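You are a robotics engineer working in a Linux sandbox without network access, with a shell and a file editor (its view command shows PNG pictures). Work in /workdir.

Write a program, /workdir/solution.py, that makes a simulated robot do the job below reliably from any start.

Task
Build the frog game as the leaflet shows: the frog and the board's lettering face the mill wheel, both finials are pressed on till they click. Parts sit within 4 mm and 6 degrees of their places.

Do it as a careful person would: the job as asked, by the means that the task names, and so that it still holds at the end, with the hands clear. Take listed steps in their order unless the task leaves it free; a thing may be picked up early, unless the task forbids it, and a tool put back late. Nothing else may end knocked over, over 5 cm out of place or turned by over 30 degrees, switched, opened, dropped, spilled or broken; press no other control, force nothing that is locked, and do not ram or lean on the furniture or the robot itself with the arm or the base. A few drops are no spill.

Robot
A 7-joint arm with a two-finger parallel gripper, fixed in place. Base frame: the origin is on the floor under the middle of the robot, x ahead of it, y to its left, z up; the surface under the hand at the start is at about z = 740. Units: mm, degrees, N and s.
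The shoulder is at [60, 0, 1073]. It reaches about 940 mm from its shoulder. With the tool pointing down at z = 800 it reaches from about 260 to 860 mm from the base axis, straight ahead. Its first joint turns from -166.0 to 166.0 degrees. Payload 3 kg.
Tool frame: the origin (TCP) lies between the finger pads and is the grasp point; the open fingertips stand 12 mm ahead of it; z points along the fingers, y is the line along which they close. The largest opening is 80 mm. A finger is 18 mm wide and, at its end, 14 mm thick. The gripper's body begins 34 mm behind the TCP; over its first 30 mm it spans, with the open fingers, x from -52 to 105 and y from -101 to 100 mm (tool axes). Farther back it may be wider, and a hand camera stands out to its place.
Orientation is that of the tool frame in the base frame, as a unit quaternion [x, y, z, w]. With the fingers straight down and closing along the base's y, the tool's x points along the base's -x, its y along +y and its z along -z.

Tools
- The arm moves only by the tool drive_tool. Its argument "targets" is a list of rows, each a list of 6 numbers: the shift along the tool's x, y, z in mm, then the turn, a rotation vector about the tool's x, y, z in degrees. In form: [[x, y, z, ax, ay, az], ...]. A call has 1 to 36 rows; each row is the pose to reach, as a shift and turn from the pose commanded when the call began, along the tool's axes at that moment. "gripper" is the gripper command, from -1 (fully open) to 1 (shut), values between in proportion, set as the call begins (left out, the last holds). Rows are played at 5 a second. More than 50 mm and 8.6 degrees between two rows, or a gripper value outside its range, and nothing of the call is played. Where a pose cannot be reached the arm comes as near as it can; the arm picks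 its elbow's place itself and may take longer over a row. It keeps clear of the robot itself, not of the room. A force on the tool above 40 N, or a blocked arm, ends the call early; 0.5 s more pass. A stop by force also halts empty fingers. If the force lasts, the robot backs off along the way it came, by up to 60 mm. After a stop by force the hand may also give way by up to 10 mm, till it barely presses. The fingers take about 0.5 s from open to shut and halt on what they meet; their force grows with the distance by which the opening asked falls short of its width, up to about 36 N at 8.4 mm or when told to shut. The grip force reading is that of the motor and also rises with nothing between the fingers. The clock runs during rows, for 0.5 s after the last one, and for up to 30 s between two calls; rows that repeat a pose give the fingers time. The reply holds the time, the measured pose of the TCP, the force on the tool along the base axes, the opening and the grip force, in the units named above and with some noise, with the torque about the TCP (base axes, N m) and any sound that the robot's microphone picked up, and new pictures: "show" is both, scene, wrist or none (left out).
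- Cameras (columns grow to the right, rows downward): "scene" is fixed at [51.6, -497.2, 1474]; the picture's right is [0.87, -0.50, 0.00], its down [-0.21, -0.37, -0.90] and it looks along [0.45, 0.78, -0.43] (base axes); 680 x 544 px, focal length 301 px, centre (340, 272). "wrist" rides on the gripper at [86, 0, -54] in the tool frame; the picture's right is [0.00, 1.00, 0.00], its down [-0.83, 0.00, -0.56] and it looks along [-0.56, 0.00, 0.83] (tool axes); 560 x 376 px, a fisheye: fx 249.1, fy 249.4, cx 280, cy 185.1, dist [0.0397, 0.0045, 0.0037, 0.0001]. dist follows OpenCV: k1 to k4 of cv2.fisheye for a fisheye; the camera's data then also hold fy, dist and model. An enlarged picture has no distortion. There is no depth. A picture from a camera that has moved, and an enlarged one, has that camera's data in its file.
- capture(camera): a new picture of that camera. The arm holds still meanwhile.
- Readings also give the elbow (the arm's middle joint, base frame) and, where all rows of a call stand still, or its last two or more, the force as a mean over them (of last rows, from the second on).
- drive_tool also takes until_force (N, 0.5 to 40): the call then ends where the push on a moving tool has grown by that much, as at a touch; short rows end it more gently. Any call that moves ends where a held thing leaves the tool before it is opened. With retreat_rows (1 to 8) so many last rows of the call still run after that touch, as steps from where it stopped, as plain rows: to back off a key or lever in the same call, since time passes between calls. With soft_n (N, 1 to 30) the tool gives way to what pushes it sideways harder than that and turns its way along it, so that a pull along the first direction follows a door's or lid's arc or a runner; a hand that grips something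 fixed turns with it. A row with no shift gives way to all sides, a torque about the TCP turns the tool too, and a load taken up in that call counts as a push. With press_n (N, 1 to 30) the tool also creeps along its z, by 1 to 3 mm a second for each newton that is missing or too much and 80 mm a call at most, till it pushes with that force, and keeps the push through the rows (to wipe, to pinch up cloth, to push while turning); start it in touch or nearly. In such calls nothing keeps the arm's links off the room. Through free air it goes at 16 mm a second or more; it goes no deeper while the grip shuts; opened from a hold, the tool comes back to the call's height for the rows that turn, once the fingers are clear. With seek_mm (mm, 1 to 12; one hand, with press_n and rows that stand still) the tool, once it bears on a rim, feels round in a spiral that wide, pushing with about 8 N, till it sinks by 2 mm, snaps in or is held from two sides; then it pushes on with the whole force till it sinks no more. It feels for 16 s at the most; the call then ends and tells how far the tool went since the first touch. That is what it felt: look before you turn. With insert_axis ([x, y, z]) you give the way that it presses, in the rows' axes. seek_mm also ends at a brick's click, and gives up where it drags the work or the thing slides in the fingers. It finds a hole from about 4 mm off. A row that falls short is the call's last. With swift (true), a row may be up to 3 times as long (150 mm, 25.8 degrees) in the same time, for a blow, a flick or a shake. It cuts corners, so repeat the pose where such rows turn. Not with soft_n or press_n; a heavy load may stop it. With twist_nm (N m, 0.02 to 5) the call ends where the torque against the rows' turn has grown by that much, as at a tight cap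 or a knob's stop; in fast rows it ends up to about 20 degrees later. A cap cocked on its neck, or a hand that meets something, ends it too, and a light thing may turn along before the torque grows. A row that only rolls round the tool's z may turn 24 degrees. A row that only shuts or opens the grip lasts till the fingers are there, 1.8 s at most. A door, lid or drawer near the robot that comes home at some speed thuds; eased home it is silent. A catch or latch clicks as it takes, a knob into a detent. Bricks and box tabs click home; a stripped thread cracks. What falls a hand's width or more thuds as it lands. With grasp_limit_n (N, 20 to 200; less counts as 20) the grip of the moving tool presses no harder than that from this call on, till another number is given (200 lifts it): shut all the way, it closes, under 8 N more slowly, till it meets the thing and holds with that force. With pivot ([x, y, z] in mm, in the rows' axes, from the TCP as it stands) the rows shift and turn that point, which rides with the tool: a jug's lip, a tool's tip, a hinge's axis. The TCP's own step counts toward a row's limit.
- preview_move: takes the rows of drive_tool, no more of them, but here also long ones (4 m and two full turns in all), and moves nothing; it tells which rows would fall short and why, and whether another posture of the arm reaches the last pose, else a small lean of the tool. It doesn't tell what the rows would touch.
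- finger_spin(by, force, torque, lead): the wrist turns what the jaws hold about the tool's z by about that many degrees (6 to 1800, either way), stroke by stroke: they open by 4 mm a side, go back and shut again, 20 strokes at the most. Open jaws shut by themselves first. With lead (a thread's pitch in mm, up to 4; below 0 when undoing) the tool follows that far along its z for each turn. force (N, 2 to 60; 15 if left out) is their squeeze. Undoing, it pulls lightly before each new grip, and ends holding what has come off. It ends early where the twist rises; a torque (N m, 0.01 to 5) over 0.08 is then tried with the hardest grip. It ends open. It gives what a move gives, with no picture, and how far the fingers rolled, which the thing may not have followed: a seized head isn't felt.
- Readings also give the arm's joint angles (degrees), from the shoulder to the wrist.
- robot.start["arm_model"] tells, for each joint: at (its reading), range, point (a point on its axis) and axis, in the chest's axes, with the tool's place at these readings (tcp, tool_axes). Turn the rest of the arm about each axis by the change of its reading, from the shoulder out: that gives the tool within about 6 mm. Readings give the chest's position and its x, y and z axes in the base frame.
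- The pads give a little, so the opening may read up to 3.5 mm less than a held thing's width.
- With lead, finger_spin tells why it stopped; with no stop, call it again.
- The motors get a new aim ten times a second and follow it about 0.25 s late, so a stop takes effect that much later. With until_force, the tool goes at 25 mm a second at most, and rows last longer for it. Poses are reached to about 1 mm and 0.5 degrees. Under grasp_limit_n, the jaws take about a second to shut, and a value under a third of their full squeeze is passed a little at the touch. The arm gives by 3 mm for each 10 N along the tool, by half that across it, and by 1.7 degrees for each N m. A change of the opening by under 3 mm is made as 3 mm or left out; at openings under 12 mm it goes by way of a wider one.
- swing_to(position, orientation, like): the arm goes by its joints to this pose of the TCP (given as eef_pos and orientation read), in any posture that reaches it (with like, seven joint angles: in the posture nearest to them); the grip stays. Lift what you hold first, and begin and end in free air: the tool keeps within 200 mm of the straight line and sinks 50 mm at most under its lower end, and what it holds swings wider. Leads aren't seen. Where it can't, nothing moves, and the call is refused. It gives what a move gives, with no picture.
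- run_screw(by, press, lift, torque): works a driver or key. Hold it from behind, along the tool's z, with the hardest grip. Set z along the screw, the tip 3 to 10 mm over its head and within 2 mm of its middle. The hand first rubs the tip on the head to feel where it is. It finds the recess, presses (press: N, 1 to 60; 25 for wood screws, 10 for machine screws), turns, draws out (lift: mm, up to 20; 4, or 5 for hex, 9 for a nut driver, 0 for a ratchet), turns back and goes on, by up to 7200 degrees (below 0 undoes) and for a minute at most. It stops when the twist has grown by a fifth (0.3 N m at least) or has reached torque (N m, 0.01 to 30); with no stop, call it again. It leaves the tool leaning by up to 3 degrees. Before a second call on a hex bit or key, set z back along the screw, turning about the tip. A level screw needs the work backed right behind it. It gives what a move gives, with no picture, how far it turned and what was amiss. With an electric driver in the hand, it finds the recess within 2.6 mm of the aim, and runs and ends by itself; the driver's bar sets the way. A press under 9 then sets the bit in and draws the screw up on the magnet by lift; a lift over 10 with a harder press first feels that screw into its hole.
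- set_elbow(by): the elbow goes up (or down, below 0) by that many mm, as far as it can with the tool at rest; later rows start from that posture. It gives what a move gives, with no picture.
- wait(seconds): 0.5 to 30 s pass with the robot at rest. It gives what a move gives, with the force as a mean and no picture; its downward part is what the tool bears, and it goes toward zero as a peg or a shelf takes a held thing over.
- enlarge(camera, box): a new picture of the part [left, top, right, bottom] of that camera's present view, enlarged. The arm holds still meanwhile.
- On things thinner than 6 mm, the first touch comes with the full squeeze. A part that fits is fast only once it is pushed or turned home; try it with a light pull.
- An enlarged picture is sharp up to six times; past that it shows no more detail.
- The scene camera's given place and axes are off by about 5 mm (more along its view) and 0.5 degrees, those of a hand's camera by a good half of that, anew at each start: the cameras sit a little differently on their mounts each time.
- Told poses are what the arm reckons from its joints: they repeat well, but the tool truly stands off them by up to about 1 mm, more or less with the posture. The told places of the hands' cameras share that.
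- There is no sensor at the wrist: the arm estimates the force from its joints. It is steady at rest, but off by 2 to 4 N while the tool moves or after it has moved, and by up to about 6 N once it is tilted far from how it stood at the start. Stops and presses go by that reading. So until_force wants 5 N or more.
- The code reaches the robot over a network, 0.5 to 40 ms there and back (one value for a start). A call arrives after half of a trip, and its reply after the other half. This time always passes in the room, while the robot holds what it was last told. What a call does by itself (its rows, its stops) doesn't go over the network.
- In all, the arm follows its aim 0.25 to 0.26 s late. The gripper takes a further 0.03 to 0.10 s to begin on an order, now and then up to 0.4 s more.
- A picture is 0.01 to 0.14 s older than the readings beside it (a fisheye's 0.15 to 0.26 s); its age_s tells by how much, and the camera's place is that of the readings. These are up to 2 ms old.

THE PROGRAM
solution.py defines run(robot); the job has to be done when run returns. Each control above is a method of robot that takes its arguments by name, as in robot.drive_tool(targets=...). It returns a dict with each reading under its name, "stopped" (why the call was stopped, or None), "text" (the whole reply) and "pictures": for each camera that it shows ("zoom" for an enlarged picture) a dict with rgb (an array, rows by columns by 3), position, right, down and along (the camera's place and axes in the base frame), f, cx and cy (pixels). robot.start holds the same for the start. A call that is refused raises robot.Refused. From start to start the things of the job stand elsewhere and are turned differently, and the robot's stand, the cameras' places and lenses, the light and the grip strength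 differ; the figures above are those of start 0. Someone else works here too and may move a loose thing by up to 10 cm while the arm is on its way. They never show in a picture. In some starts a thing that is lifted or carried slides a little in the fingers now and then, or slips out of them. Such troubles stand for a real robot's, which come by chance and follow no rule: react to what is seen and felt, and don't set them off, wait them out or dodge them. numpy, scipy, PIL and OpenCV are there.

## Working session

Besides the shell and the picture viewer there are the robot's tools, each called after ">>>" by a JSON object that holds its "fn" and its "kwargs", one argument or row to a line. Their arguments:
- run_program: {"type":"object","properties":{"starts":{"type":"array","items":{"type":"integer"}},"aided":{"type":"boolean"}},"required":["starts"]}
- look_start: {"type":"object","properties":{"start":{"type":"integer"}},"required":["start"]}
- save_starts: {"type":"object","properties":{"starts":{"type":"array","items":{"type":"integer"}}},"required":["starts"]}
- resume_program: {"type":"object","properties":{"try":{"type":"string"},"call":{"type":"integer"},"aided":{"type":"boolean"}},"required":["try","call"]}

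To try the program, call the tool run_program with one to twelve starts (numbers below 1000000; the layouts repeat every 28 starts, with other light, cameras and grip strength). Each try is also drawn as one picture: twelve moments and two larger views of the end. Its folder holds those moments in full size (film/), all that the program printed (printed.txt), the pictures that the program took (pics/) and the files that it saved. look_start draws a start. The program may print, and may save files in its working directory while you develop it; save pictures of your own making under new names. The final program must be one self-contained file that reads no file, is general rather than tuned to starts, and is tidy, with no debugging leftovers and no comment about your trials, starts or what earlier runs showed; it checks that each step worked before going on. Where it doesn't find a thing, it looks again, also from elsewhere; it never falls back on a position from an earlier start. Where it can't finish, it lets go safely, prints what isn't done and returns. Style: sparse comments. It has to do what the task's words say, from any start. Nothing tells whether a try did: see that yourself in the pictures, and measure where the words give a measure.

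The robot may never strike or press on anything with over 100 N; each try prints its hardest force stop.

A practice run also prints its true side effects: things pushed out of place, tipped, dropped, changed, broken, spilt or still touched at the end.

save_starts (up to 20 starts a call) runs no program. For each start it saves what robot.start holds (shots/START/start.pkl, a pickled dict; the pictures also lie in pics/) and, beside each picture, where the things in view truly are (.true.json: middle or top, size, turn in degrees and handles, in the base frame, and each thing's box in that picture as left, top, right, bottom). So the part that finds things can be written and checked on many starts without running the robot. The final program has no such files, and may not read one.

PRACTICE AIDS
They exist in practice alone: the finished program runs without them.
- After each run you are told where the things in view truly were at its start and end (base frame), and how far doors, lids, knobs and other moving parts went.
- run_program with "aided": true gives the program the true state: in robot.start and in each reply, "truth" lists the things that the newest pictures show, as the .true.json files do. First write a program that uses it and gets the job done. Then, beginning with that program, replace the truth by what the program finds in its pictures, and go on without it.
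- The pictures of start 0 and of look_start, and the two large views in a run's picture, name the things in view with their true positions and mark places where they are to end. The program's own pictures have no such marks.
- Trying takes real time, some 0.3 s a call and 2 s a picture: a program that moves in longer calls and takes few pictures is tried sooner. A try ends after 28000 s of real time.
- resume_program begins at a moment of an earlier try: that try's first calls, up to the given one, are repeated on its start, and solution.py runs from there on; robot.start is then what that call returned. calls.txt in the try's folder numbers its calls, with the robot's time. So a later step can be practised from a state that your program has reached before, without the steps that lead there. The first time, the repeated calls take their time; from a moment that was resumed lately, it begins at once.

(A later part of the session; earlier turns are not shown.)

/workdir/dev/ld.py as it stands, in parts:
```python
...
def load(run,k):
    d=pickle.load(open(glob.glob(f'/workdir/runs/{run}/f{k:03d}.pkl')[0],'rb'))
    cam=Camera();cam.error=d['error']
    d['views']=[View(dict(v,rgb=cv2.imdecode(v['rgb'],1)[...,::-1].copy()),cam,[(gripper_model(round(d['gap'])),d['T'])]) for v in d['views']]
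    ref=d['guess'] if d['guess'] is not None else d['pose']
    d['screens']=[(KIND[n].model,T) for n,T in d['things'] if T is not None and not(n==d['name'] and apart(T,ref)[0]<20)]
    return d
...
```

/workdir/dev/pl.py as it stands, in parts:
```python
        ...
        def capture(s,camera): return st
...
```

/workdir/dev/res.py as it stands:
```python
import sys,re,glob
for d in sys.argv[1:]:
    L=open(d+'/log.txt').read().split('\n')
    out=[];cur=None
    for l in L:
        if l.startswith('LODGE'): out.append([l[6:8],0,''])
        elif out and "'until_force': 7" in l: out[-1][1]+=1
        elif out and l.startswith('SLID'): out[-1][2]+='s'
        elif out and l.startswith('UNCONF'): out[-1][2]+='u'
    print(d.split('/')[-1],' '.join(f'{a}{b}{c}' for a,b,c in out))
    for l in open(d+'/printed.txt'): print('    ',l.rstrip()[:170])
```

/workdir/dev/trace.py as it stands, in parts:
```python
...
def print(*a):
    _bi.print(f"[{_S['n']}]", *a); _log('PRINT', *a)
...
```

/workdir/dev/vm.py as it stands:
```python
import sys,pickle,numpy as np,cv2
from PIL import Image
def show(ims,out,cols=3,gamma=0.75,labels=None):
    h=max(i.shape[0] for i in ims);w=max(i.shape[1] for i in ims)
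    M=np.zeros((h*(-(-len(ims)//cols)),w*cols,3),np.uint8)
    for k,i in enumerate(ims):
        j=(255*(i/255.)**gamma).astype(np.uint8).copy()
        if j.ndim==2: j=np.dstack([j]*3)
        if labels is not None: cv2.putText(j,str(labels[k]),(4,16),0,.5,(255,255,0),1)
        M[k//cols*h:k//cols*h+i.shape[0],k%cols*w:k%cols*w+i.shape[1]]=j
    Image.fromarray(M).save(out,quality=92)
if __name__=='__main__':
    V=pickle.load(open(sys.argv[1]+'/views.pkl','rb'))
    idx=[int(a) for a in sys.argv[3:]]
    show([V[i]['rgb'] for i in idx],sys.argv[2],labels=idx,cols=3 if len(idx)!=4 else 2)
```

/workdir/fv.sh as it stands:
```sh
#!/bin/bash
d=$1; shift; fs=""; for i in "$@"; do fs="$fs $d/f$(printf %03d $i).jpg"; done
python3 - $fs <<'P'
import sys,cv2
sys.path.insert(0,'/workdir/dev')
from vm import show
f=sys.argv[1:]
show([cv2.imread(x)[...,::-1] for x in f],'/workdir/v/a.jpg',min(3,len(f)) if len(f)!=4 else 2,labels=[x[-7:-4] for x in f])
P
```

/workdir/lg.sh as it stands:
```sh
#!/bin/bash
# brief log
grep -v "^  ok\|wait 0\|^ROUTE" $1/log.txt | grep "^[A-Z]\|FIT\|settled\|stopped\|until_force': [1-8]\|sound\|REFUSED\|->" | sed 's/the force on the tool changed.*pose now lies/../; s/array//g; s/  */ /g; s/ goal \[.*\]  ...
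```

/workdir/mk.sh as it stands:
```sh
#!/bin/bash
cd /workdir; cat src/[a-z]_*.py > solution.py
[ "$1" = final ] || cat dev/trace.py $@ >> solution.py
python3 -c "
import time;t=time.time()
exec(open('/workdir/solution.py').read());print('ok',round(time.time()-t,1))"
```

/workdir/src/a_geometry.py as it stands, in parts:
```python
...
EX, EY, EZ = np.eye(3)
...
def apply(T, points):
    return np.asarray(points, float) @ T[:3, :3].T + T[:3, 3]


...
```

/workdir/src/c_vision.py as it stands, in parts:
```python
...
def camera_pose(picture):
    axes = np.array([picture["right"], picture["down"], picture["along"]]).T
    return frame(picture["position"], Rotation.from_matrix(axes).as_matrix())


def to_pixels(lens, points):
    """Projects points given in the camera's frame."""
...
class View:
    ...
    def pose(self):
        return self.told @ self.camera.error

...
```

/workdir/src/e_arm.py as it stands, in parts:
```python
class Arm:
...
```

>>> {"fn": "run_program", "kwargs": {
  "starts": [29,31,34,36,37,38,39,40,42,43],
  "aided": true
}}

```text
start 29: the program ran to its end; ended at 520 s after 433 calls; force stops 0; side effects: none; picture: runs/016_start29/film.png
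truly, at the start (base frame, mm): game table middle [343.0, 513.0, 791.0], turned -128.0 degrees; corner post middle [590.0, 433.0, 808.0], turned -36.0 degrees; hoop middle [566.0, 383.0, 779.0], turned -36.0 degrees; corner post middle [638.0, 398.0, 808.0], turned -36.0 degrees; hoop middle [638.0, 330.0, 779.0], turned -36.0 degrees; back board middle [113.0, 746.0, 807.0], turned 56.0 degrees; side board middle [156.0, 717.0, 794.0], turned -34.0 degrees; side board middle [199.0, 688.0, 794.0], turned -34.0 degrees; frog middle [481.0, 317.0, 777.0], turned 13.0 degrees; mill wheel middle [522.0, 153.0, 754.0], turned -160.0 degrees; finial middle [523.0, 253.0, 754.0], turned -115.0 degrees; finial middle [755.0, 222.0, 754.0], turned -68.0 degrees; board rack middle [156.0, 717.0, 753.0], turned -34.0 degrees
truly, at the end (base frame, mm): game table middle [343.0, 513.0, 791.0], turned -128.0 degrees; corner post middle [497.0, 561.0, 853.0], turned 141.0 degrees; hoop middle [350.0, 609.0, 823.0], turned -128.0 degrees; corner post middle [334.0, 352.0, 853.0], turned 142.0 degrees; hoop middle [251.0, 484.0, 823.0], turned 52.0 degrees; back board middle [415.0, 457.0, 869.0], turned -128.0 degrees; side board middle [262.0, 409.0, 856.0], turned -128.0 degrees; side board middle [424.0, 618.0, 856.0], turned -128.0 degrees; frog middle [373.0, 489.0, 847.0], turned -128.0 degrees; mill wheel middle [301.0, 547.0, 833.0], turned 52.0 degrees; finial middle [334.0, 352.0, 923.0], turned 8.0 degrees; finial middle [497.0, 561.0, 923.0], turned -83.0 degrees; leaflet middle [606.0, 745.0, 873.0], turned -50.0 degrees; board rack middle [156.0, 717.0, 753.0], turned -34.0 degrees
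[433] []
[433] end 519s real 566s cpu 49s

start 31: the program ran to its end; ended at 743 s after 575 calls; force stops 0; side effects: none; picture: runs/016_start31/film.png
truly, at the start (base frame, mm): game table middle [464.0, 463.0, 791.0], turned 130.0 degrees; corner post middle [674.0, 353.0, 808.0], turned -47.0 degrees; hoop middle [640.0, 308.0, 779.0], turned -47.0 degrees; corner post middle [715.0, 309.0, 808.0], turned -47.0 degrees; hoop middle [702.0, 243.0, 779.0], turned -47.0 degrees; back board middle [187.0, 725.0, 807.0], turned 47.0 degrees; side board middle [225.0, 689.0, 794.0], turned -43.0 degrees; side board middle [263.0, 653.0, 794.0], turned -43.0 degrees; frog middle [751.0, 132.0, 777.0], turned -70.0 degrees; mill wheel middle [787.0, 426.0, 754.0], turned -10.0 degrees; finial middle [488.0, 182.0, 754.0], turned -1.0 degrees; finial middle [589.0, 255.0, 754.0], turned -47.0 degrees
truly, at the end (base frame, mm): game table middle [464.0, 463.0, 791.0], turned 130.0 degrees; corner post middle [477.0, 303.0, 853.0], turned -51.0 degrees; hoop middle [556.0, 436.0, 823.0], turned 130.0 degrees; corner post middle [309.0, 507.0, 853.0], turned 40.0 degrees; hoop middle [455.0, 559.0, 823.0], turned 130.0 degrees; back board middle [393.0, 405.0, 869.0], turned 130.0 degrees; side board middle [380.0, 566.0, 856.0], turned 130.0 degrees; side board middle [548.0, 362.0, 856.0], turned 130.0 degrees; frog middle [434.0, 439.0, 847.0], turned 130.0 degrees; mill wheel middle [506.0, 498.0, 833.0], turned 130.0 degrees; finial middle [477.0, 303.0, 923.0], turned -120.0 degrees; finial middle [309.0, 507.0, 923.0], turned -146.0 degrees; leaflet middle [600.0, 687.0, 873.0], turned -49.0 degrees; post holder middle [693.0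, 296.0, 751.0], turned -47.0 degrees
[424] finial: it slid in the fingers
[477] finial: it is not where it was
[574] []
[574] end 742s real 890s cpu 128s

start 34: the program ran to its end; ended at 525 s after 426 calls; force stops 0; side effects: none; picture: runs/016_start34/film.png
truly, at the start (base frame, mm): game table middle [382.0, 575.0, 791.0], turned 27.0 degrees; corner post middle [673.0, 467.0, 808.0], turned -46.0 degrees; hoop middle [641.0, 422.0, 779.0], turned -46.0 degrees; corner post middle [715.0, 424.0, 808.0], turned -46.0 degrees; hoop middle [703.0, 357.0, 779.0], turned -46.0 degrees; back board middle [174.0, 804.0, 807.0], turned 29.0 degrees; side board middle [200.0, 758.0, 794.0], turned -61.0 degrees; side board middle [225.0, 713.0, 794.0], turned -61.0 degrees; frog middle [558.0, 207.0, 777.0], turned 54.0 degrees; mill wheel middle [752.0, 199.0, 754.0], turned -31.0 degrees; finial middle [664.0, 270.0, 754.0], turned -157.0 degrees; finial middle [438.0, 348.0, 754.0], turned 83.0 degrees
truly, at the end (base frame, mm): game table middle [382.0, 575.0, 791.0], turned 27.0 degrees; corner post middle [222.0, 598.0, 853.0], turned -63.0 degrees; hoop middle [335.0, 491.0, 823.0], turned 27.0 degrees; corner post middle [458.0, 717.0, 853.0], turned -63.0 degrees; hoop middle [477.0, 563.0, 823.0], turned -153.0 degrees; back board middle [341.0, 658.0, 869.0], turned 27.0 degrees; side board middle [499.0, 635.0, 856.0], turned 27.0 degrees; side board middle [263.0, 516.0, 856.0], turned 26.0 degrees; frog middle [364.0, 611.0, 847.0], turned 27.0 degrees; mill wheel middle [405.0, 527.0, 833.0], turned -153.0 degrees; finial middle [222.0, 598.0, 923.0], turned -94.0 degrees; finial middle [458.0, 717.0, 923.0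], turned 176.0 degrees; leaflet middle [574.0, 849.0, 873.0], turned -48.0 degrees; board rack middle [199.0, 759.0, 753.0], turned -61.0 degrees
[426] []
[426] end 524s real 554s cpu 48s

start 36: the program ran to its end; ended at 721 s after 646 calls; force stops 0; side effects: none; picture: runs/016_start36/film.png
truly, at the start (base frame, mm): game table middle [419.0, 462.0, 791.0], turned 28.0 degrees; corner post middle [654.0, 365.0, 808.0], turned -29.0 degrees; hoop middle [636.0, 312.0, 779.0], turned -29.0 degrees; corner post middle [707.0, 336.0, 808.0], turned -29.0 degrees; hoop middle [715.0, 268.0, 779.0], turned -29.0 degrees; back board middle [201.0, 719.0, 807.0], turned 73.0 degrees; side board middle [251.0, 704.0, 794.0], turned -17.0 degrees; side board middle [301.0, 688.0, 794.0], turned -17.0 degrees; frog middle [640.0, 181.0, 777.0], turned 85.0 degrees; mill wheel middle [566.0, 115.0, 754.0], turned -81.0 degrees; finial middle [470.0, 197.0, 754.0], turned 143.0 degrees; finial middle [626.0, 42.0, 754.0], turned 40.0 degrees; post holder middle [690.0, 316.0, 751.0], turned -29.0 degrees
truly, at the end (base frame, mm): game table middle [419.0, 462.0, 791.0], turned 28.0 degrees; corner post middle [260.0, 481.0, 853.0], turned 28.0 degrees; hoop middle [374.0, 377.0, 823.0], turned -153.0 degrees; corner post middle [493.0, 605.0, 853.0], turned -151.0 degrees; hoop middle [516.0, 452.0, 823.0], turned 28.0 degrees; back board middle [377.0, 543.0, 869.0], turned 28.0 degrees; side board middle [537.0, 524.0, 856.0], turned 28.0 degrees; side board middle [303.0, 400.0, 856.0], turned 28.0 degrees; frog middle [402.0, 497.0, 847.0], turned 28.0 degrees; mill wheel middle [445.0, 415.0, 833.0], turned -152.0 degrees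; finial middle [493.0, 605.0, 923.0], turned -107.0 degrees; finial middle [260.0, 481.0, 923.0], turned -16.0 degrees; leaflet middle [698.0, 620.0, 873.0], turned -44.0 degrees; post holder middle [689.0, 317.0, 751.0], turned -29.0 degrees; board rack middle [251.0, 704.0, 753.0], turned -17.0 degrees
[29] frog: it is not where it was
[283] hoop: it doesn't go into its place
[373] corner post: it slid in the fingers
[646] []
[646] end 719s real 782s cpu 66s

start 37: the program ran to its end; ended at 730 s after 644 calls; force stops 0; side effects: fg finial2 on the floor; picture: runs/016_start37/film.png
truly, at the start (base frame, mm): game table middle [312.0, 621.0, 791.0], turned -140.0 degrees; corner post middle [547.0, 562.0, 808.0], turned -66.0 degrees; hoop middle [501.0, 531.0, 779.0], turned -66.0 degrees; corner post middle [571.0, 507.0, 808.0], turned -66.0 degrees; hoop middle [537.0, 448.0, 779.0], turned -66.0 degrees; back board middle [83.0, 791.0, 807.0], turned 50.0 degrees; side board middle [122.0, 758.0, 794.0], turned -40.0 degrees; side board middle [162.0, 725.0, 794.0], turned -40.0 degrees; frog middle [402.0, 426.0, 777.0], turned -178.0 degrees; mill wheel middle [602.0, 149.0, 754.0], turned -111.0 degrees; finial middle [551.0, 299.0, 754.0], turned -69.0 degrees; finial middle [498.0, 342.0, 754.0], turned -126.0 degrees
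truly, at the end (base frame, mm): game table middle [312.0, 621.0, 791.0], turned -140.0 degrees; corner post middle [472.0, 636.0, 853.0], turned -50.0 degrees; hoop middle [338.0, 714.0, 823.0], turned 41.0 degrees; corner post middle [270.0, 466.0, 853.0], turned 130.0 degrees; hoop middle [216.0, 611.0, 823.0], turned -140.0 degrees; back board middle [371.0, 551.0, 869.0], turned -140.0 degrees; side board middle [211.0, 537.0, 856.0], turned -140.0 degrees; side board middle [413.0, 706.0, 856.0], turned -140.0 degrees; frog middle [337.0, 591.0, 847.0], turned -140.0 degrees; mill wheel middle [277.0, 662.0, 833.0], turned -140.0 degrees; finial middle [472.0, 636.0, 923.0], turned -95.0 degrees; post holder middle [547.0, 502.0, 751.0], turned -67.0 degrees; leaflet middle [555.0, 871.0, 873.0], turned -56.0 degrees; board rack middle [121.0, 759.0, 753.0], turned -39.0 degrees
[125] hoop: it turned in the fingers
[523] finial: it slid in the fingers
[542] finial: it slid in the fingers
[622] finial: it is not in its place
[626] finial: there is no free way there
[626] finial: there is no free way there
[626] finial: there is no free way there
[626] finial: there is no free way there
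[644] ['finial']
[644] end 728s real 805s cpu 64s

start 38: the program ran to its end; ended at 570 s after 427 calls; force stops 0; side effects: none; picture: runs/016_start38/film.png
truly, at the start (base frame, mm): game table middle [433.0, 502.0, 791.0], turned -100.0 degrees; corner post middle [699.0, 409.0, 808.0], turned -45.0 degrees; hoop middle [667.0, 363.0, 779.0], turned -45.0 degrees; corner post middle [742.0, 366.0, 808.0], turned -45.0 degrees; hoop middle [731.0, 299.0, 779.0], turned -45.0 degrees; back board middle [147.0, 731.0, 807.0], turned 64.0 degrees; side board middle [194.0, 708.0, 794.0], turned -26.0 degrees; side board middle [240.0, 685.0, 794.0], turned -26.0 degrees; frog middle [579.0, 243.0, 777.0], turned 56.0 degrees; mill wheel middle [668.0, 218.0, 754.0], turned -134.0 degrees; finial middle [850.0, 272.0, 754.0], turned -21.0 degrees; finial middle [801.0, 488.0, 754.0], turned 94.0 degrees; board rack middle [194.0, 708.0, 753.0], turned -26.0 degrees
truly, at the end (base frame, mm): game table middle [433.0, 502.0, 791.0], turned -100.0 degrees; corner post middle [546.0, 617.0, 853.0], turned -10.0 degrees; hoop middle [393.0, 590.0, 823.0], turned -100.0 degrees; corner post middle [501.0, 356.0, 853.0], turned -100.0 degrees; hoop middle [366.0, 432.0, 823.0], turned 80.0 degrees; back board middle [524.0, 486.0, 869.0], turned -100.0 degrees; side board middle [411.0, 371.0, 856.0], turned -100.0 degrees; side board middle [455.0, 632.0, 856.0], turned -100.0 degrees; frog middle [472.0, 495.0, 847.0], turned -100.0 degrees; mill wheel middle [380.0, 510.0, 833.0], turned -100.0 degrees; finial middle [501.0, 356.0, 923.0], turned -97.0 degrees; finial middle [801.0, 488.0, 754.0], turned 94.0 degrees; leaflet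 middle [662.0, 751.0, 873.0], turned -34.0 degrees
[336] finial: there is no way to move it
[336] finial: there is no way to move it
[336] finial: there is no way to move it
[336] finial: there is no way to move it
[336] finial: there is no way to move it
[336] finial: there is no way to move it
[356] finial: it slipped out of the fingers
[427] ['finial']
[427] end 569s real 942s cpu 293s

start 39: the program ran to its end; ended at 687 s after 533 calls; force stops 0; side effects: none; picture: runs/016_start39/film.png
truly, at the start (base frame, mm): game table middle [390.0, 489.0, 791.0], turned 137.0 degrees; corner post middle [665.0, 375.0, 808.0], turned -41.0 degrees; hoop middle [636.0, 327.0, 779.0], turned -41.0 degrees; corner post middle [710.0, 335.0, 808.0], turned -41.0 degrees; hoop middle [704.0, 268.0, 779.0], turned -41.0 degrees; back board middle [136.0, 673.0, 807.0], turned 50.0 degrees; side board middle [177.0, 640.0, 794.0], turned -40.0 degrees; side board middle [217.0, 607.0, 794.0], turned -40.0 degrees; frog middle [600.0, 223.0, 777.0], turned -133.0 degrees; mill wheel middle [516.0, 281.0, 754.0], turned -45.0 degrees; finial middle [650.0, 160.0, 754.0], turned -152.0 degrees; finial middle [769.0, 156.0, 754.0], turned -85.0 degrees; board rack middle [177.0, 640.0, 753.0], turned -40.0 degrees
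truly, at the end (base frame, mm): game table middle [390.0, 489.0, 791.0], turned 137.0 degrees; corner post middle [422.0, 331.0, 853.0], turned 137.0 degrees; hoop middle [485.0, 473.0, 823.0], turned 137.0 degrees; corner post middle [231.0, 513.0, 853.0], turned -133.0 degrees; hoop middle [369.0, 583.0, 823.0], turned -43.0 degrees; back board middle [281.0, 624.0, 836.0], turned 104.0 degrees; side board middle [171.0, 641.0, 794.0], turned -40.0 degrees; side board middle [211.0, 608.0, 794.0], turned -40.0 degrees; frog middle [363.0, 460.0, 847.0], turned 136.0 degrees; mill wheel middle [427.0, 529.0, 833.0], turned -44.0 degrees; finial middle [231.0, 513.0, 923.0], turned -73.0 degrees; finial middle [422.0, 331.0, 923.0], turned -44.0 degrees; board rack middle [177.0, 640.0, 753.0], turned -40.0 degrees
[71] mill wheel: it slipped out of the fingers
[375] side board: it is not where it was
[376] side board: there is no way to move it
[376] side board: there is no way to move it
[376] side board: there is no way to move it
[376] side board: there is no way to move it
[376] side board: there is no way to move it
[385] side board: it is not where it was
[388] side board: there is no way to move it
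[388] side board: there is no way to move it
[388] side board: there is no way to move it
[388] side board: there is no way to move it
[388] side board: there is no way to move it
[533] back board: it is not in its place
[533] ['back board', 'side board', 'side board']
[533] end 685s real 936s cpu 183s

start 40: the program ran to its end; ended at 496 s after 428 calls; force stops 0; side effects: none; picture: runs/016_start40/film.png
truly, at the start (base frame, mm): game table middle [387.0, 553.0, 791.0], turned -153.0 degrees; corner post middle [642.0, 505.0, 808.0], turned -43.0 degrees; hoop middle [612.0, 458.0, 779.0], turned -43.0 degrees; corner post middle [686.0, 465.0, 808.0], turned -43.0 degrees; hoop middle [679.0, 397.0, 779.0], turned -43.0 degrees; back board middle [124.0, 751.0, 807.0], turned 40.0 degrees; side board middle [157.0, 711.0, 794.0], turned -50.0 degrees; side board middle [191.0, 671.0, 794.0], turned -50.0 degrees; frog middle [488.0, 309.0, 777.0], turned -107.0 degrees; mill wheel middle [560.0, 378.0, 754.0], turned 14.0 degrees; finial middle [685.0, 205.0, 754.0], turned -167.0 degrees; finial middle [585.0, 192.0, 754.0], turned 51.0 degrees
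truly, at the end (base frame, mm): game table middle [387.0, 553.0, 791.0], turned -153.0 degrees; corner post middle [546.0, 530.0, 853.0], turned 117.0 degrees; hoop middle [434.0, 637.0, 823.0], turned 26.0 degrees; corner post middle [310.0, 412.0, 853.0], turned 27.0 degrees; hoop middle [292.0, 566.0, 823.0], turned -154.0 degrees; back board middle [429.0, 471.0, 869.0], turned -154.0 degrees; side board middle [269.0, 494.0, 856.0], turned -153.0 degrees; side board middle [505.0, 612.0, 856.0], turned -153.0 degrees; frog middle [405.0, 518.0, 847.0], turned -154.0 degrees; mill wheel middle [364.0, 602.0, 833.0], turned -154.0 degrees; finial middle [310.0, 412.0, 923.0], turned -108.0 degrees; finial middle [546.0, 530.0, 923.0], turned -109.0 degrees; leaflet middle [653.0, 752.0, 873.0], turned -50.0 degrees; board rack middle [157.0, 711.0, 753.0], turned -50.0 degrees; post holder middle [666.0, 450.0, 751.0], turned -43.0 degrees
[428] []
[428] end 495s real 551s cpu 42s

start 42: the program ran to its end; ended at 1042 s after 732 calls; force stops 0; side effects: fg finial2 on the floor; picture: runs/016_start42/film.png
truly, at the start (base frame, mm): game table middle [389.0, 677.0, 791.0], turned 128.0 degrees; corner post middle [611.0, 568.0, 808.0], turned -41.0 degrees; hoop middle [582.0, 520.0, 779.0], turned -41.0 degrees; corner post middle [656.0, 528.0, 808.0], turned -41.0 degrees; hoop middle [650.0, 460.0, 779.0], turned -41.0 degrees; back board middle [72.0, 861.0, 807.0], turned 33.0 degrees; side board middle [101.0, 818.0, 794.0], turned -57.0 degrees; side board middle [129.0, 774.0, 794.0], turned -57.0 degrees; frog middle [501.0, 460.0, 777.0], turned -117.0 degrees; mill wheel middle [712.0, 277.0, 754.0], turned -60.0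 degrees; finial middle [610.0, 356.0, 754.0], turned -102.0 degrees; finial middle [440.0, 404.0, 754.0], turned 151.0 degrees
truly, at the end (base frame, mm): game table middle [389.0, 677.0, 791.0], turned 127.0 degrees; corner post middle [397.0, 516.0, 853.0], turned -53.0 degrees; hoop middle [383.0, 774.0, 823.0], turned -53.0 degrees; corner post middle [236.0, 726.0, 853.0], turned 37.0 degrees; hoop middle [481.0, 646.0, 823.0], turned -53.0 degrees; back board middle [317.0, 620.0, 869.0], turned 127.0 degrees; side board middle [129.0, 849.0, 770.0], turned 30.0 degrees; side board middle [469.0, 572.0, 856.0], turned 128.0 degrees; frog middle [358.0, 652.0, 847.0], turned 127.0 degrees; mill wheel middle [432.0, 710.0, 833.0], turned -52.0 degrees; finial middle [236.0, 726.0, 923.0], turned 0.0 degrees; leaflet middle [648.0, 779.0, 873.0], turned -48.0 degrees; post holder middle [636.0, 512.0, 751.0], turned -41.0 degrees
[321] side board: it slipped out of the fingers
[334] side board: the arm can't swing there
[335] side board: the arm can't swing there
[335] side board: the arm can't swing there
[335] side board: the arm can't swing there
[335] side board: the arm can't swing there
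[354] finial: it slid in the fingers
[371] finial: it slid in the fingers
[378] finial: it is not where it was
[440] finial: the fingers did not close on it
[451] finial: it is not where it was
[495] finial: it is not where it was
[569] finial: the finial is nowhere to be seen
[637] finial: the finial is nowhere to be seen
[707] finial: the finial is nowhere to be seen
[720] ['side board', 'finial']
[720] end 1040s real 1232s cpu 314s

start 43: the program ran to its end; ended at 529 s after 454 calls; force stops 0; side effects: none; picture: runs/016_start43/film.png
truly, at the start (base frame, mm): game table middle [421.0, 582.0, 791.0], turned -45.0 degrees; corner post middle [665.0, 537.0, 808.0], turned -46.0 degrees; hoop middle [632.0, 492.0, 779.0], turned -46.0 degrees; corner post middle [706.0, 494.0, 808.0], turned -46.0 degrees; hoop middle [694.0, 427.0, 779.0], turned -46.0 degrees; back board middle [134.0, 779.0, 807.0], turned 77.0 degrees; side board middle [185.0, 768.0, 794.0], turned -13.0 degrees; side board middle [236.0, 756.0, 794.0], turned -13.0 degrees; frog middle [554.0, 404.0, 777.0], turned 148.0 degrees; mill wheel middle [547.0, 289.0, 754.0], turned -113.0 degrees; finial middle [617.0, 359.0, 754.0], turned -132.0 degrees; finial middle [667.0, 247.0, 754.0], turned -24.0 degrees
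truly, at the end (base frame, mm): game table middle [421.0, 582.0, 791.0], turned -45.0 degrees; corner post middle [391.0, 740.0, 853.0], turned -44.0 degrees; hoop middle [326.0, 600.0, 823.0], turned -45.0 degrees; corner post middle [579.0, 555.0, 853.0], turned -44.0 degrees; hoop middle [440.0, 487.0, 823.0], turned -44.0 degrees; back board middle [485.0, 648.0, 869.0], turned -44.0 degrees; side board middle [515.0, 489.0, 856.0], turned -45.0 degrees; side board middle [326.0, 674.0, 856.0], turned -44.0 degrees; frog middle [448.0, 610.0, 847.0], turned -45.0 degrees; mill wheel middle [382.0, 543.0, 833.0], turned -45.0 degrees; finial middle [391.0, 740.0, 923.0], turned -90.0 degrees; finial middle [579.0, 555.0, 923.0], turned -73.0 degrees; leaflet middle [692.0, 793.0, 873.0], turned -41.0 degrees; post holder middle [684.0, 481.0, 751.0], turned -46.0 degrees; board rack middle [185.0, 768.0, 753.0], turned -13.0 degrees
[385] finial: it slipped out of the fingers
[454] []
[454] end 528s real 567s cpu 49s
```

```bash
cd /workdir; python3 dev/res.py runs/016* | grep -v "^   "; ./lg.sh runs/016_start37 150 | tail -62 | grep -v "settled" | head -42
```

```text
016_start29 fr1 mi1 ho1s ho1s co1 co1 ba1 si1 si1 fi1 fi1
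016_start31 fr1 mi1 ho7ssssssss ho1 co1 co1 ba1s si1 si3ss fi1s fi1s fi1s
016_start34 fr1 mi1s ho1 ho1ss co1 co1s ba1 si1 si1 fi1 fi1s
016_start36 fr1 mi1s ho1ss ho13ssssssss ho3sss ho2ss co1 co1 ba1 si1 si1 fi1 fi1
016_start37 fr1 mi1s ho0s ho5ss ho6sss co1 co1 ba1 si1s si3ss fi3sss fi3ssuuuuuu
016_start38 fr1s mi1s ho1s ho1s co1 co1 ba1s si1 si1 fi0 fi1
016_start39 fr1 mi0 mi1 ho1ss ho1s co1 co1 ba10ssssssss fi1 fi0 fi1uuuuu
016_start40 fr1 mi1s ho1s ho1 co1 co1 ba1 si1 si1 fi1 fi1
016_start42 fr0ss mi1 ho1 ho1 co1 co1 ba1 si1 si2ss fi1 fi1s
016_start43 fr1 mi1 ho1 ho1 co1 co1 ba1s si1 si1 fi1 fi1
SLID from 0.37
 FIT121 measure_stand corner post q=0.53/0.38 n=240 [270. 466. 854.] -140/0 d [-0.2 -0.6 0. -0.1 0.1 -0.1] tr [ 0.4 0.3 -0.6] 130/0
 #590 686s drive 15 {'until_force': 7} [268.0, 463.8, 934.6] F [0.1, -0.9, 0.4] g 25.9 
 FIT122 measure_held finial q=0.87/0.39 n=65 [269. 464. 921.] 100/1 d [ 0.1 -0.2 0. -0.2 0.7 -0.3] tr [-0.1 -4.7 11.6] 77/115
 #593 689s drive 2 {'gripper': 0.1} [268.0, 463.8, 934.7] F [0.1, -0.8, 0.5] g 35.9 sound thud
 #594 690s drive 5 {} [268.5, 463.6, 988.7] F [0.0, -0.8, -1.3] g 35.9 sound thud
INSPECT
 FIT123 confirm finial q=0.10/0.15 n=91 [270. 466. 924.] -140/0 d [-0.1 0.1 -0. 0.1 0.2 -0. ] tr [202.5 170.4 -1. ] -95/0
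UNCONFIRMED
 FIT124 measure_stand game table q=0.80/0.56 n=1049 [311. 622. 791.] -140/0 d [-0. -0.3 -0.1 0. 0. -0. ] tr [ 0.6 -0.8 0.3] -140/0
 FIT125 confirm finial q=0.13/0.13 n=96 [269. 466. 924.] -140/0 d [-0. -0. 0. -0.2 -0.2 0. ] tr [202.8 170.2 -0.9] -95/0
UNCONFIRMED
 FIT126 measure_stand game table q=0.86/0.60 n=1222 [311. 622. 791.] -140/0 d [ 0.2 -0. 0.2 -0. 0. -0. ] tr [ 0.7 -0.7 0.1] -140/0
 FIT127 confirm finial q=0.09/0.14 n=124 [269. 466. 924.] -140/0 d [ 0.1 0.1 0. -0.2 -0.1 0. ] tr [202.9 170.3 -1. ] -95/0
UNCONFIRMED
 FIT128 measure_stand game table q=0.82/0.53 n=679 [312. 622. 791.] -140/0 d [-0.3 0.2 0.1 -0. -0. 0. ] tr [ 0.4 -0.7 0. ] -140/0
 FIT129 confirm finial q=0.06/0.16 n=125 [270. 466. 924.] -140/0 d [ 0.2 0. -0. 0.1 0. -0. ] tr [202.4 170.4 -1.1] -95/0
UNCONFIRMED
 FIT130 measure_stand game table q=0.86/0.56 n=1260 [311. 622. 791.] -140/0 d [ 0.2 -0.1 0. -0. -0. -0. ] tr [ 0.6 -0.6 -0. ] -140/0
 FIT131 confirm finial q=0.09/0.13 n=124 [269. 465. 924.] -140/0 d [-0. -0.1 -0. -0.1 0.2 -0. ] tr [202.8 170.5 -1.1] -95/0
UNCONFIRMED
 FIT132 measure_stand game table q=0.81/0.55 n=1226 [311. 622. 791.] -140/0 d [ 0.2 0. -0.2 -0. -0. -0. ] tr [ 0.7 -0.5 0.1] -140/0
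 FIT133 confirm finial q=0.05/0.13 n=125 [269. 466. 924.] -140/0 d [-0.1 0. 0. 0. -0. -0. ] tr [202.9 170.5 -1. ] -95/0
UNCONFIRMED
PRINT finial: it is not in its place
FIND finial
 FIT134 search finial q=0.44/0.17 n=155 [247. 193. 754.] 45/90 d tr [224.9 442.6 169. ] -95/0
 FIT135 search finial q=0.40/0.18 n=178 [ 8. 401. 754.] 95/90 d tr [464.3 234.8 169. ] -95/0
 FIT136 search finial q=0.51/0.19 n=147 [ 34. 320. 754.] 113/90 d tr [438.5 315.8 169. ] -95/0
 FIT137 search finial q=0.39/0.14 n=124 [ 4. 289. 754.] -61/90 d tr [468. 346.8 169. ] -95/0
 -> (3.9, ([-3.1, 0. , 22. ]), ([ 0.82, -0. , -0.57]), ([-1., -0., -1.]), 40.5, 'corner post', ([269., 466., 906.])) 0.6s
PICK finial
PRINT finial: there is no free way there
 -> (3.9, ([-3.1, 0. , 22. ]), ([ 0.82, -0. , -0.57]), ([-1., -0., -1.]), 40.5, 'corner post', ([269., 466., 906.])) 0.6s
PICK finial
PRINT finial: there is no free way there
 -> (3.9, ([-3.1, 0. , 22. ]), ([ 0.82, -0. , -0.57]), ([-1., -0., -1.]), 40.5, 'corner post', ([269., 466., 906.])) 0.6s
PICK finial
PRINT finial: there is no free way there
 -> (3.9, ([-3.1, 0. , 22. ]), ([ 0.82, -0. , -0.57]), ([-1., -0., -1.]), 40.5, 'corner post', ([269., 466., 906.])) 0.6s
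PICK finial
PRINT finial: there is no free way there
```

```bash
cd /workdir && ./lg.sh runs/016_start37 150 | grep "FIT11[2-9]\|FIT120\|#5[78][0-9].*force': 7" ; ./fv.sh runs/016_start37 113 114 115 116 118 122
```

```text
 FIT112 measure finial q=0.97/0.63 n=119 [498. 344. 754.] -106/90 d [-0.2 2.3 -0. 0. -0. 18. ] tr [0.3 0.4 0.1] -15/90
 FIT113 measure_held finial q=0.72/0.33 n=118 [497. 341. 762.] -90/65 d [-10.3 1.4 10.6 2.1 -26.3 1.3] tr [-1.8 4.5 16.3] -178/89
 FIT114 measure finial q=0.64/0.35 n=125 [496. 345. 754.] -110/90 d [-1.8 1.3 -0. 0. 0. 5.8] tr [-1. -0.1 0.1] -176/90
 FIT115 measure_held finial q=0.52/0.33 n=119 [496. 342. 772.] -90/63 d [ -2.9 0. 3.8 -0.4 -27.5 0.5] tr [-0.9 2.6 5.7] -176/90
 FIT116 measure_held finial q=0.62/0.36 n=123 [269. 466. 988.] 101/2 d [-0.2 0.1 -0.1 0.3 -1.9 -0.4] tr [ 2.6 -6.7 0.2] -65/32
 FIT117 measure_stand corner post q=0.90/0.61 n=532 [270. 465. 854.] -140/0 d [ 0.4 0.7 0.1 -0.1 0. 0.1] tr [-0. -0.2 -0.5] 130/0
 #570 666s drive 15 {'until_force': 7} [271.4, 456.8, 932.9] F [-1.0, -1.7, 0.5] g 25.9 stopped in row 14: .. on the row's line, as far along as the t
 FIT118 measure_held finial q=0.76/0.42 n=94 [269. 466. 929.] 115/50 d [ 2.7 1.5 5.9 1. -50.6 -0.2] tr [ 3.2 -7.9 -0.5] -65/34
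 FIT119 measure_stand corner post q=0.90/0.60 n=532 [270. 465. 854.] -140/0 d [ 0. -0.3 0.1 -0. 0. -0.2] tr [ 0.2 0.7 -0.6] 130/0
 #580 676s drive 15 {'until_force': 7} [268.0, 462.2, 932.7] F [0.8, -2.1, 4.8] g 25.9 
 FIT120 measure_held finial q=0.91/0.46 n=65 [267. 470. 922.] 108/34 d [ -1.5 0.8 4.2 0.7 -35. 0.2] tr [ 2.6 -10.7 7.4] -35/81
```

View /workdir/v/a.jpg

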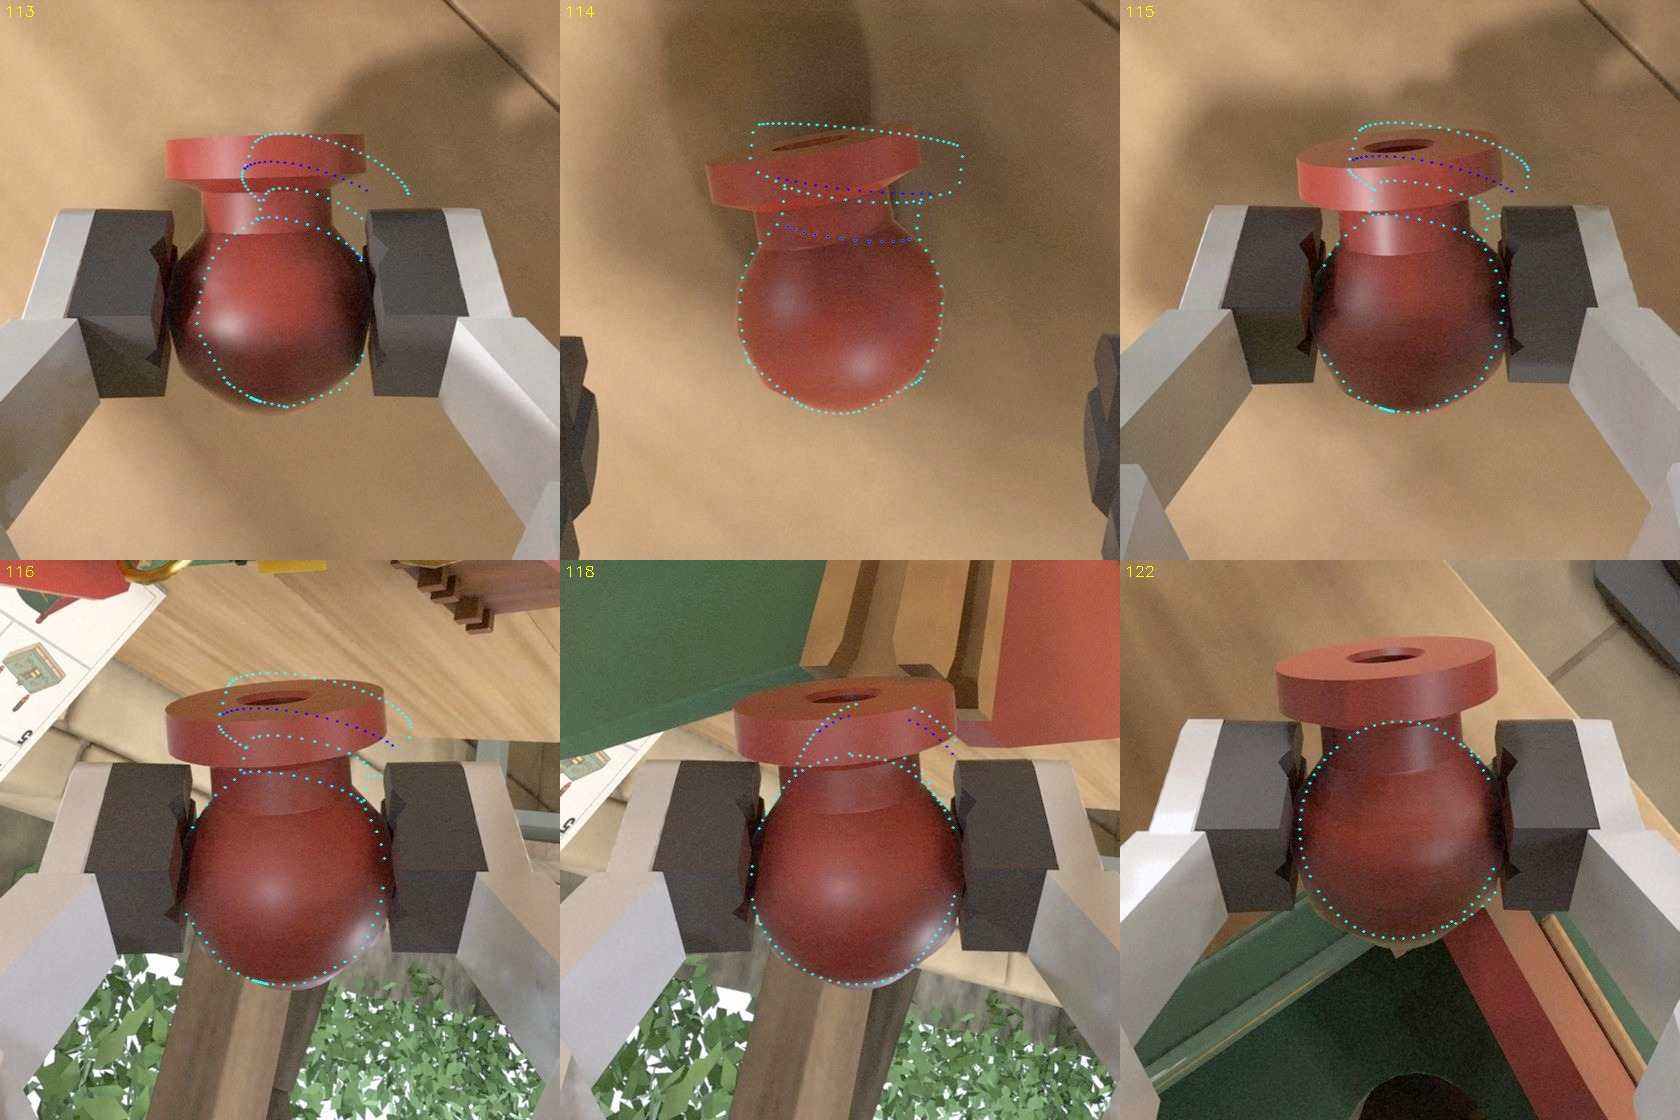

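```bash
cd /workdir && ./lg.sh runs/016_start31 150 | awk '/PICK hoop/{c++} c==1' | grep -v "settled\|measure_stand" | head -24; echo;  ./lg.sh runs/016_start39 150 | awk '/PICK back/{c++} c==1' | grep -v "settled\|measure_stand" | head -42
```

```text
PICK hoop
 FIT29 measure hoop q=0.86/0.52 n=149 [640. 307. 779.] -46/0 d [-0.2 -0. 0. 0. 0. 0.1] tr [-0.4 0.9 -0.3] -47/0
 FIT30 measure_held hoop q=0.75/0.40 n=153 [640. 307. 803.] -46/0 d [ 0. -0.3 0. 0.3 -0.1 -0.2] tr [-0. 0.6 0.7] -46/2
 -> (0.9, ([-0. , -2.5, 64.7]), ([-0. , 0.46, -0.89]), ([1., 0., 0.]), 0.0, 'game table', ([557., 436., 791.])) 0.0s
LODGE hoop
 FIT31 refresh finial q=0.14/0.37 n=39 [590. 255. 754.] 133/90 d [ 0.1 0.9 -0. -0. -0. -0. ] tr [-1.5 -0.2 -0. ] -47/90
 FIT32 search finial q=0.16/0.08 n=156 [473. 84. 758.] -15/0 d tr [15.4 98.2 -3.8] -1/90
 FIT33 search finial q=0.20/0.11 n=152 [496. 86. 754.] -35/90 d tr [-8.2 95.7 -0. ] -1/90
 FIT34 search finial q=0.11/0.10 n=157 [436. 147. 754.] -42/90 d tr [52.4 35.4 0. ] -1/90
 FIT35 search finial q=0.21/0.11 n=147 [474. 102. 754.] -154/90 d tr [14.2 80.3 0. ] -1/90
 FIT36 measure_held hoop q=0.84/0.51 n=148 [557. 434. 941.] 131/2 d [-0.4 1.3 1.7 1.6 -2.1 -0.8] tr [-0.4 0.8 2.8] 130/1
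SLID from 0.40
 #125 161s drive 19 {'until_force': 7} [558.6, 438.5, 874.4] F [0.7, 0.4, 0.2] g 7.6 stopped in row 10: .. on the row's line, as far along as the tool
 FIT38 measure_held hoop q=0.70/0.45 n=132 [555. 439. 841.] 128/5 d [ 0. -0. -0.3 0.1 5.1 -0.6] tr [ 0.6 -2.1 2.7] 129/3
SLID from 0.36
 #135 170s drive 20 {'until_force': 7} [557.6, 437.5, 875.1] F [1.3, -0.5, 1.4] g 7.4 stopped in row 10: .. on the row's line, as far along as the too
 FIT40 measure_held hoop q=0.69/0.45 n=125 [555. 436. 842.] 129/3 d [-0.2 0.1 -0.5 2.3 1.6 -0.4] tr [ 1. -2. 1.8] 130/5
SLID from 0.28
 #145 178s drive 20 {'until_force': 7} [558.8, 437.7, 875.9] F [1.1, -1.1, 2.0] g 7.3 stopped in row 8: .. on the row's line, as far along as the tool
 FIT42 measure_held hoop q=0.76/0.44 n=132 [558. 431. 844.] 132/10 d [-0. -0.5 -1. 5.3 -8.3 0.8] tr [-1.2 1.4 0.5] 130/5
SLID from 0.15
 #155 186s drive 19 {'until_force': 7} [556.7, 439.5, 876.1] F [2.2, -1.6, 0.6] g 7.3 stopped in row 7: .. on the row's line, as far along as the tool
 FIT44 measure_held hoop q=0.74/0.51 n=128 [554. 441. 848.] 129/5 d [ 0.4 -1.4 -3. 0.2 5. -0.3] tr [ 0.7 -1.7 -2.8] 128/4
SLID from 0.38

PICK back board
 FIT61 measure back board q=0.96/0.68 n=189 [137. 673. 807.] 51/0 d [-0.2 0. 0. -0. -0. 0. ] tr [-1. -0.1 -0.2] 50/0
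 FIT62 measure_held back board q=0.97/0.72 n=102 [137. 672. 831.] 51/0 d [ 0. 0.3 -0. 0.1 0.1 -0.4] tr [-0.8 0.5 -0.6] 51/0
 -> (0.0, ([ 0.6, 0.3, 99.4]), ([ 0., 0., -1.]), ([-1., 0., -0.]), 0.0, 'game table', ([327., 422., 810.])) 0.0s
LODGE back board
 FIT63 measure_held back board q=0.93/0.58 n=102 [ 327. 422. 1000.] 137/0 d [-0. 0.2 0.2 -0. -0.2 0.2] tr [ 0. -0. -0.] 137/0
 #271 324s drive 35 {'until_force': 7} [327.1, 422.2, 909.6] F [1.5, -0.6, -1.2] g 8.0 stopped in row 35: .. on the row's line, as far along as the to
 FIT65 measure_held back board q=0.96/0.64 n=101 [334. 416. 866.] 136/13 d [-0.1 0.4 4.6 0. 12.6 0.8] tr [-6.6 5.5 3.5] 137/0
SLID from 0.43
 #281 336s drive 35 {'until_force': 7} [325.9, 420.9, 973.2] F [1.1, -1.4, -2.2] g 8.0 stopped in row 16: .. on the row's line, as far along as the to
 FIT67 measure_held back board q=0.92/0.48 n=101 [323. 424. 923.] 137/5 d [ 1.2 -0.3 5.4 -0. -4.4 -0.1] tr [-6.8 6.1 12.2] 137/21
SLID from 0.37
 #291 347s drive 35 {'until_force': 7} [327.1, 420.4, 954.7] F [-0.1, -0.8, -2.7] g 8.0 stopped in row 22: .. on the row's line, as far along as the t
 FIT69 measure_held back board q=0.78/0.48 n=96 [334. 414. 897.] 137/11 d [ 0.8 -0. 8.3 -0. 11. 0.1] tr [-19.9 17.7 22.5] 137/27
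SLID from 0.42
 #301 359s drive 35 {'until_force': 7} [329.0, 421.1, 963.9] F [0.9, -1.8, 2.6] g 8.0 stopped in row 22: .. on the row's line, as far along as the too
 FIT71 measure_held back board q=0.76/0.43 n=100 [331. 419. 896.] 137/5 d [ 2.8 -0.2 7.9 -0. 4.7 -0.1] tr [-19.9 17.6 35.5] 137/38
SLID from 0.38
 #311 371s drive 35 {'until_force': 7} [330.6, 419.5, 966.3] F [0.6, -1.6, 0.7] g 8.0 stopped in row 22: .. on the row's line, as far along as the too
 FIT73 measure_held back board q=0.82/0.49 n=77 [338. 414. 888.] 137/10 d [ 4.1 0. 10.5 0. 10.4 0.1] tr [-26.7 23.1 47.8] 138/42
SLID from 0.42
 #321 384s drive 34 {'until_force': 7} [328.8, 416.1, 967.7] F [0.0, -0.6, -0.2] g 8.0 stopped in row 25: .. on the row's line, as far along as the to
 FIT75 measure_held back board q=0.67/0.34 n=78 [325. 420. 889.] 137/0 d [ 0.1 -0. 0.1 -0.1 -0.1 -0.4] tr [-19.7 17.1 53.7] 137/53
 #331 397s drive 34 {'until_force': 7} [329.7, 419.6, 967.5] F [0.8, -0.9, 0.2] g 8.0 stopped in row 25: .. on the row's line, as far along as the too
 FIT77 measure_held back board q=0.86/0.55 n=70 [334. 416. 875.] 136/8 d [ 7.7 0.2 11.7 0.1 7.9 0.4] tr [-28.3 25.3 67.9] 138/52
SLID from 0.38
 #341 412s drive 35 {'until_force': 7} [333.9, 415.7, 965.5] F [0.7, 0.1, -0.5] g 8.0 stopped in row 33: .. on the row's line, as far along as the too
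 FIT79 measure_held back board q=0.86/0.52 n=62 [337. 413. 863.] 137/7 d [ 6.9 0. 7.9 -0. 7.1 -0. ] tr [-28.9 25.9 82.5] 137/61
SLID from 0.42
 #351 427s drive 33 {'until_force': 7} [335.3, 416.9, 969.0] F [-0.5, -1.5, -3.1] g 8.0 
 FIT81 measure_held back board q=0.79/0.50 n=53 [343. 411. 851.] 137/10 d [11.6 -0.1 9.6 0.1 9.6 -0.1] tr [-34.6 30.7 101.7] 139/67
SLID from 0.37
 #360 443s drive 34 {'until_force': 7} [331.9, 414.1, 983.6] F [1.4, -1.7, -3.3] g 8.0 
 FIT83 measure_held back board q=0.62/0.34 n=52 [324. 423. 866.] 137/0 d [ 0. -0.1 0. -0. -0.1 -0.3] tr [-21.3 17.2 108. ] 138/77
INSPECT
 FIT84 confirm back board q=0.64/0.19 n=92 [327. 422. 869.] 135/3 d [ 0.2 0.2 0.1 -1.8 1.8 -1.9] tr [-2. -1.2 65.9] -131/90
 -> (0.6, ([-0., 12., 58.]), ([ 0. , 0.14, -0.99]), ([-0., -1., -0.]), 22.0, 'game table', ([486., 398., 810.])) 0.2s
PICK side board
 FIT85 refresh game table q=0.47/0.30 n=680 [392. 489. 791.] 137/0 d [ 1.8 -0.3 -0.2 -0. -0. -0.1] tr [-1.5 0.2 0.3] 137/0
 FIT87 measure side board q=0.27/0.21 n=192 [216. 607. 794.] -39/0 d [-0.5 0.4 -0. -0. -0. 0.6] tr [-5.1 0.8 0.3] -40/8
PRINT side board: it is not where it was
FIND side board
```

```bash
cd /workdir && cat > dev/x_side.py <<'E'


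def run(robot):
    arm = Arm(robot)
    p = robot.capture(camera="scene")["pictures"]["scene"]
    c = apply(inv(camera_pose(p)), arm.pose[:3, 3] - 40 * EZ)
    u = to_pixels(p, c)
    for r in (57, 28):
        z = robot.enlarge(camera="scene", box=[int(v) for v in (*(u - r), *(u + r))])["pictures"]["zoom"]
        _bi.print(z['rgb'].shape, z['f'], c)
        cv2.imwrite(f'z{r}.png', z['rgb'][..., ::-1])
E
./mk.sh dev/x_side.py; grep -n "#11[5-9] \|#12[0-4] " runs/016_start31/log.txt | cut -c1-110; python3 - <<'E'
import json
for s in range(0,28,3):
    j=json.load(open(f'/workdir/shots/{s}/pics/000_scene.json'));print(s,j['position'],j['along'],j['f'])
E
```

```text
[0] ok 0.7
176:  #118 155s drive 7 {} [558.0, 438.0, 893.5] F [2.0, -0.6, 1.1] g 7.6 
177:  #119 156s wait 0 {'seconds': 0.5} [558.0, 437.8, 893.8] F [1.9, -0.6, 1.1] g 7.6 
179:  #122 157s drive 2 {'until_force': 9} [557.6, 438.9, 886.3] F [0.7, -1.3, 1.0] g 7.6 
180:  #123 158s drive 1 {'until_force': 9} [559.1, 438.1, 882.6] F [0.9, -0.2, -0.3] g 7.6 
181:  #124 158s drive 1 {'until_force': 9} [557.1, 438.6, 879.6] F [1.7, -0.1, -0.1] g 7.6 
0 [51.6, -497.2, 1474.0] [0.4503, 0.7836, -0.4281] 301.3
3 [399.9, 499.5, 1472.1] [-0.0297, -0.1491, -0.9884] 295.6
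6 [220.3, 499.6, 1472.0] [0.0674, -0.1344, -0.9886] 296.1
9 [51.6, 649.5, 1472.3] [0.4407, -0.1256, -0.8888] 287.5
12 [219.6, 648.8, 1472.2] [-0.1224, -0.3217, -0.9389] 298.7
15 [220.6, 499.9, 1472.1] [0.1677, -0.0243, -0.9855] 274.3
18 [400.8, -497.1, 1473.6] [0.216, 0.8107, -0.5442] 333.8
21 [221.0, 500.8, 1472.2] [0.2887, 0.2288, -0.9297] 229.0
24 [220.5, 648.7, 1312.3] [0.1633, -0.3755, -0.9123] 227.9
27 [399.6, 649.0, 1472.2] [-0.1043, -0.2797, -0.9544] 271.6
```

>>> {"fn": "resume_program", "kwargs": {
  "try": "016_start31",
  "call": 119
}}

```text
start 31: the program ran to its end; ended at 156 s after 4 calls; force stops 0; side effects: fg hoop1 is still touched; picture: runs/017_start31/film.png
truly, at the start (base frame, mm): game table middle [464.0, 463.0, 791.0], turned 130.0 degrees; corner post middle [674.0, 353.0, 808.0], turned -47.0 degrees; hoop middle [640.0, 308.0, 779.0], turned -47.0 degrees; corner post middle [715.0, 309.0, 808.0], turned -47.0 degrees; hoop middle [702.0, 243.0, 779.0], turned -47.0 degrees; back board middle [187.0, 725.0, 807.0], turned 47.0 degrees; side board middle [225.0, 689.0, 794.0], turned -43.0 degrees; side board middle [263.0, 653.0, 794.0], turned -43.0 degrees; frog middle [751.0, 132.0, 777.0], turned -70.0 degrees; mill wheel middle [787.0, 426.0, 754.0], turned -10.0 degrees; finial middle [488.0, 182.0, 754.0], turned -1.0 degrees; finial middle [589.0, 255.0, 754.0], turned -47.0 degrees
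truly, at the end (base frame, mm): game table middle [464.0, 463.0, 791.0], turned 130.0 degrees; corner post middle [674.0, 353.0, 808.0], turned -47.0 degrees; hoop middle [556.0, 437.0, 862.0], turned 129.0 degrees; corner post middle [715.0, 309.0, 808.0], turned -47.0 degrees; hoop middle [702.0, 243.0, 779.0], turned -47.0 degrees; back board middle [187.0, 725.0, 807.0], turned 47.0 degrees; side board middle [225.0, 689.0, 794.0], turned -43.0 degrees; side board middle [263.0, 653.0, 794.0], turned -43.0 degrees; frog middle [434.0, 439.0, 847.0], turned 130.0 degrees; mill wheel middle [506.0, 498.0, 833.0], turned 130.0 degrees; finial middle [488.0, 182.0, 754.0], turned -1.0 degrees; finial middle [589.0, 255.0, 754.0], turned -47.0 degrees; post holder middle [693.0, 296.0, 751.0], turned -47.0 degrees; leaflet middle [600.0, 687.0, 873.0], turned -49.0 degrees; board rack middle [225.0, 689.0, 753.0], turned -43.0 degrees
(544, 680, 3) 1087.4 [  94.65 -130.55  666.58]
(544, 680, 3) 2213.7 [  94.65 -130.55  666.58]
```

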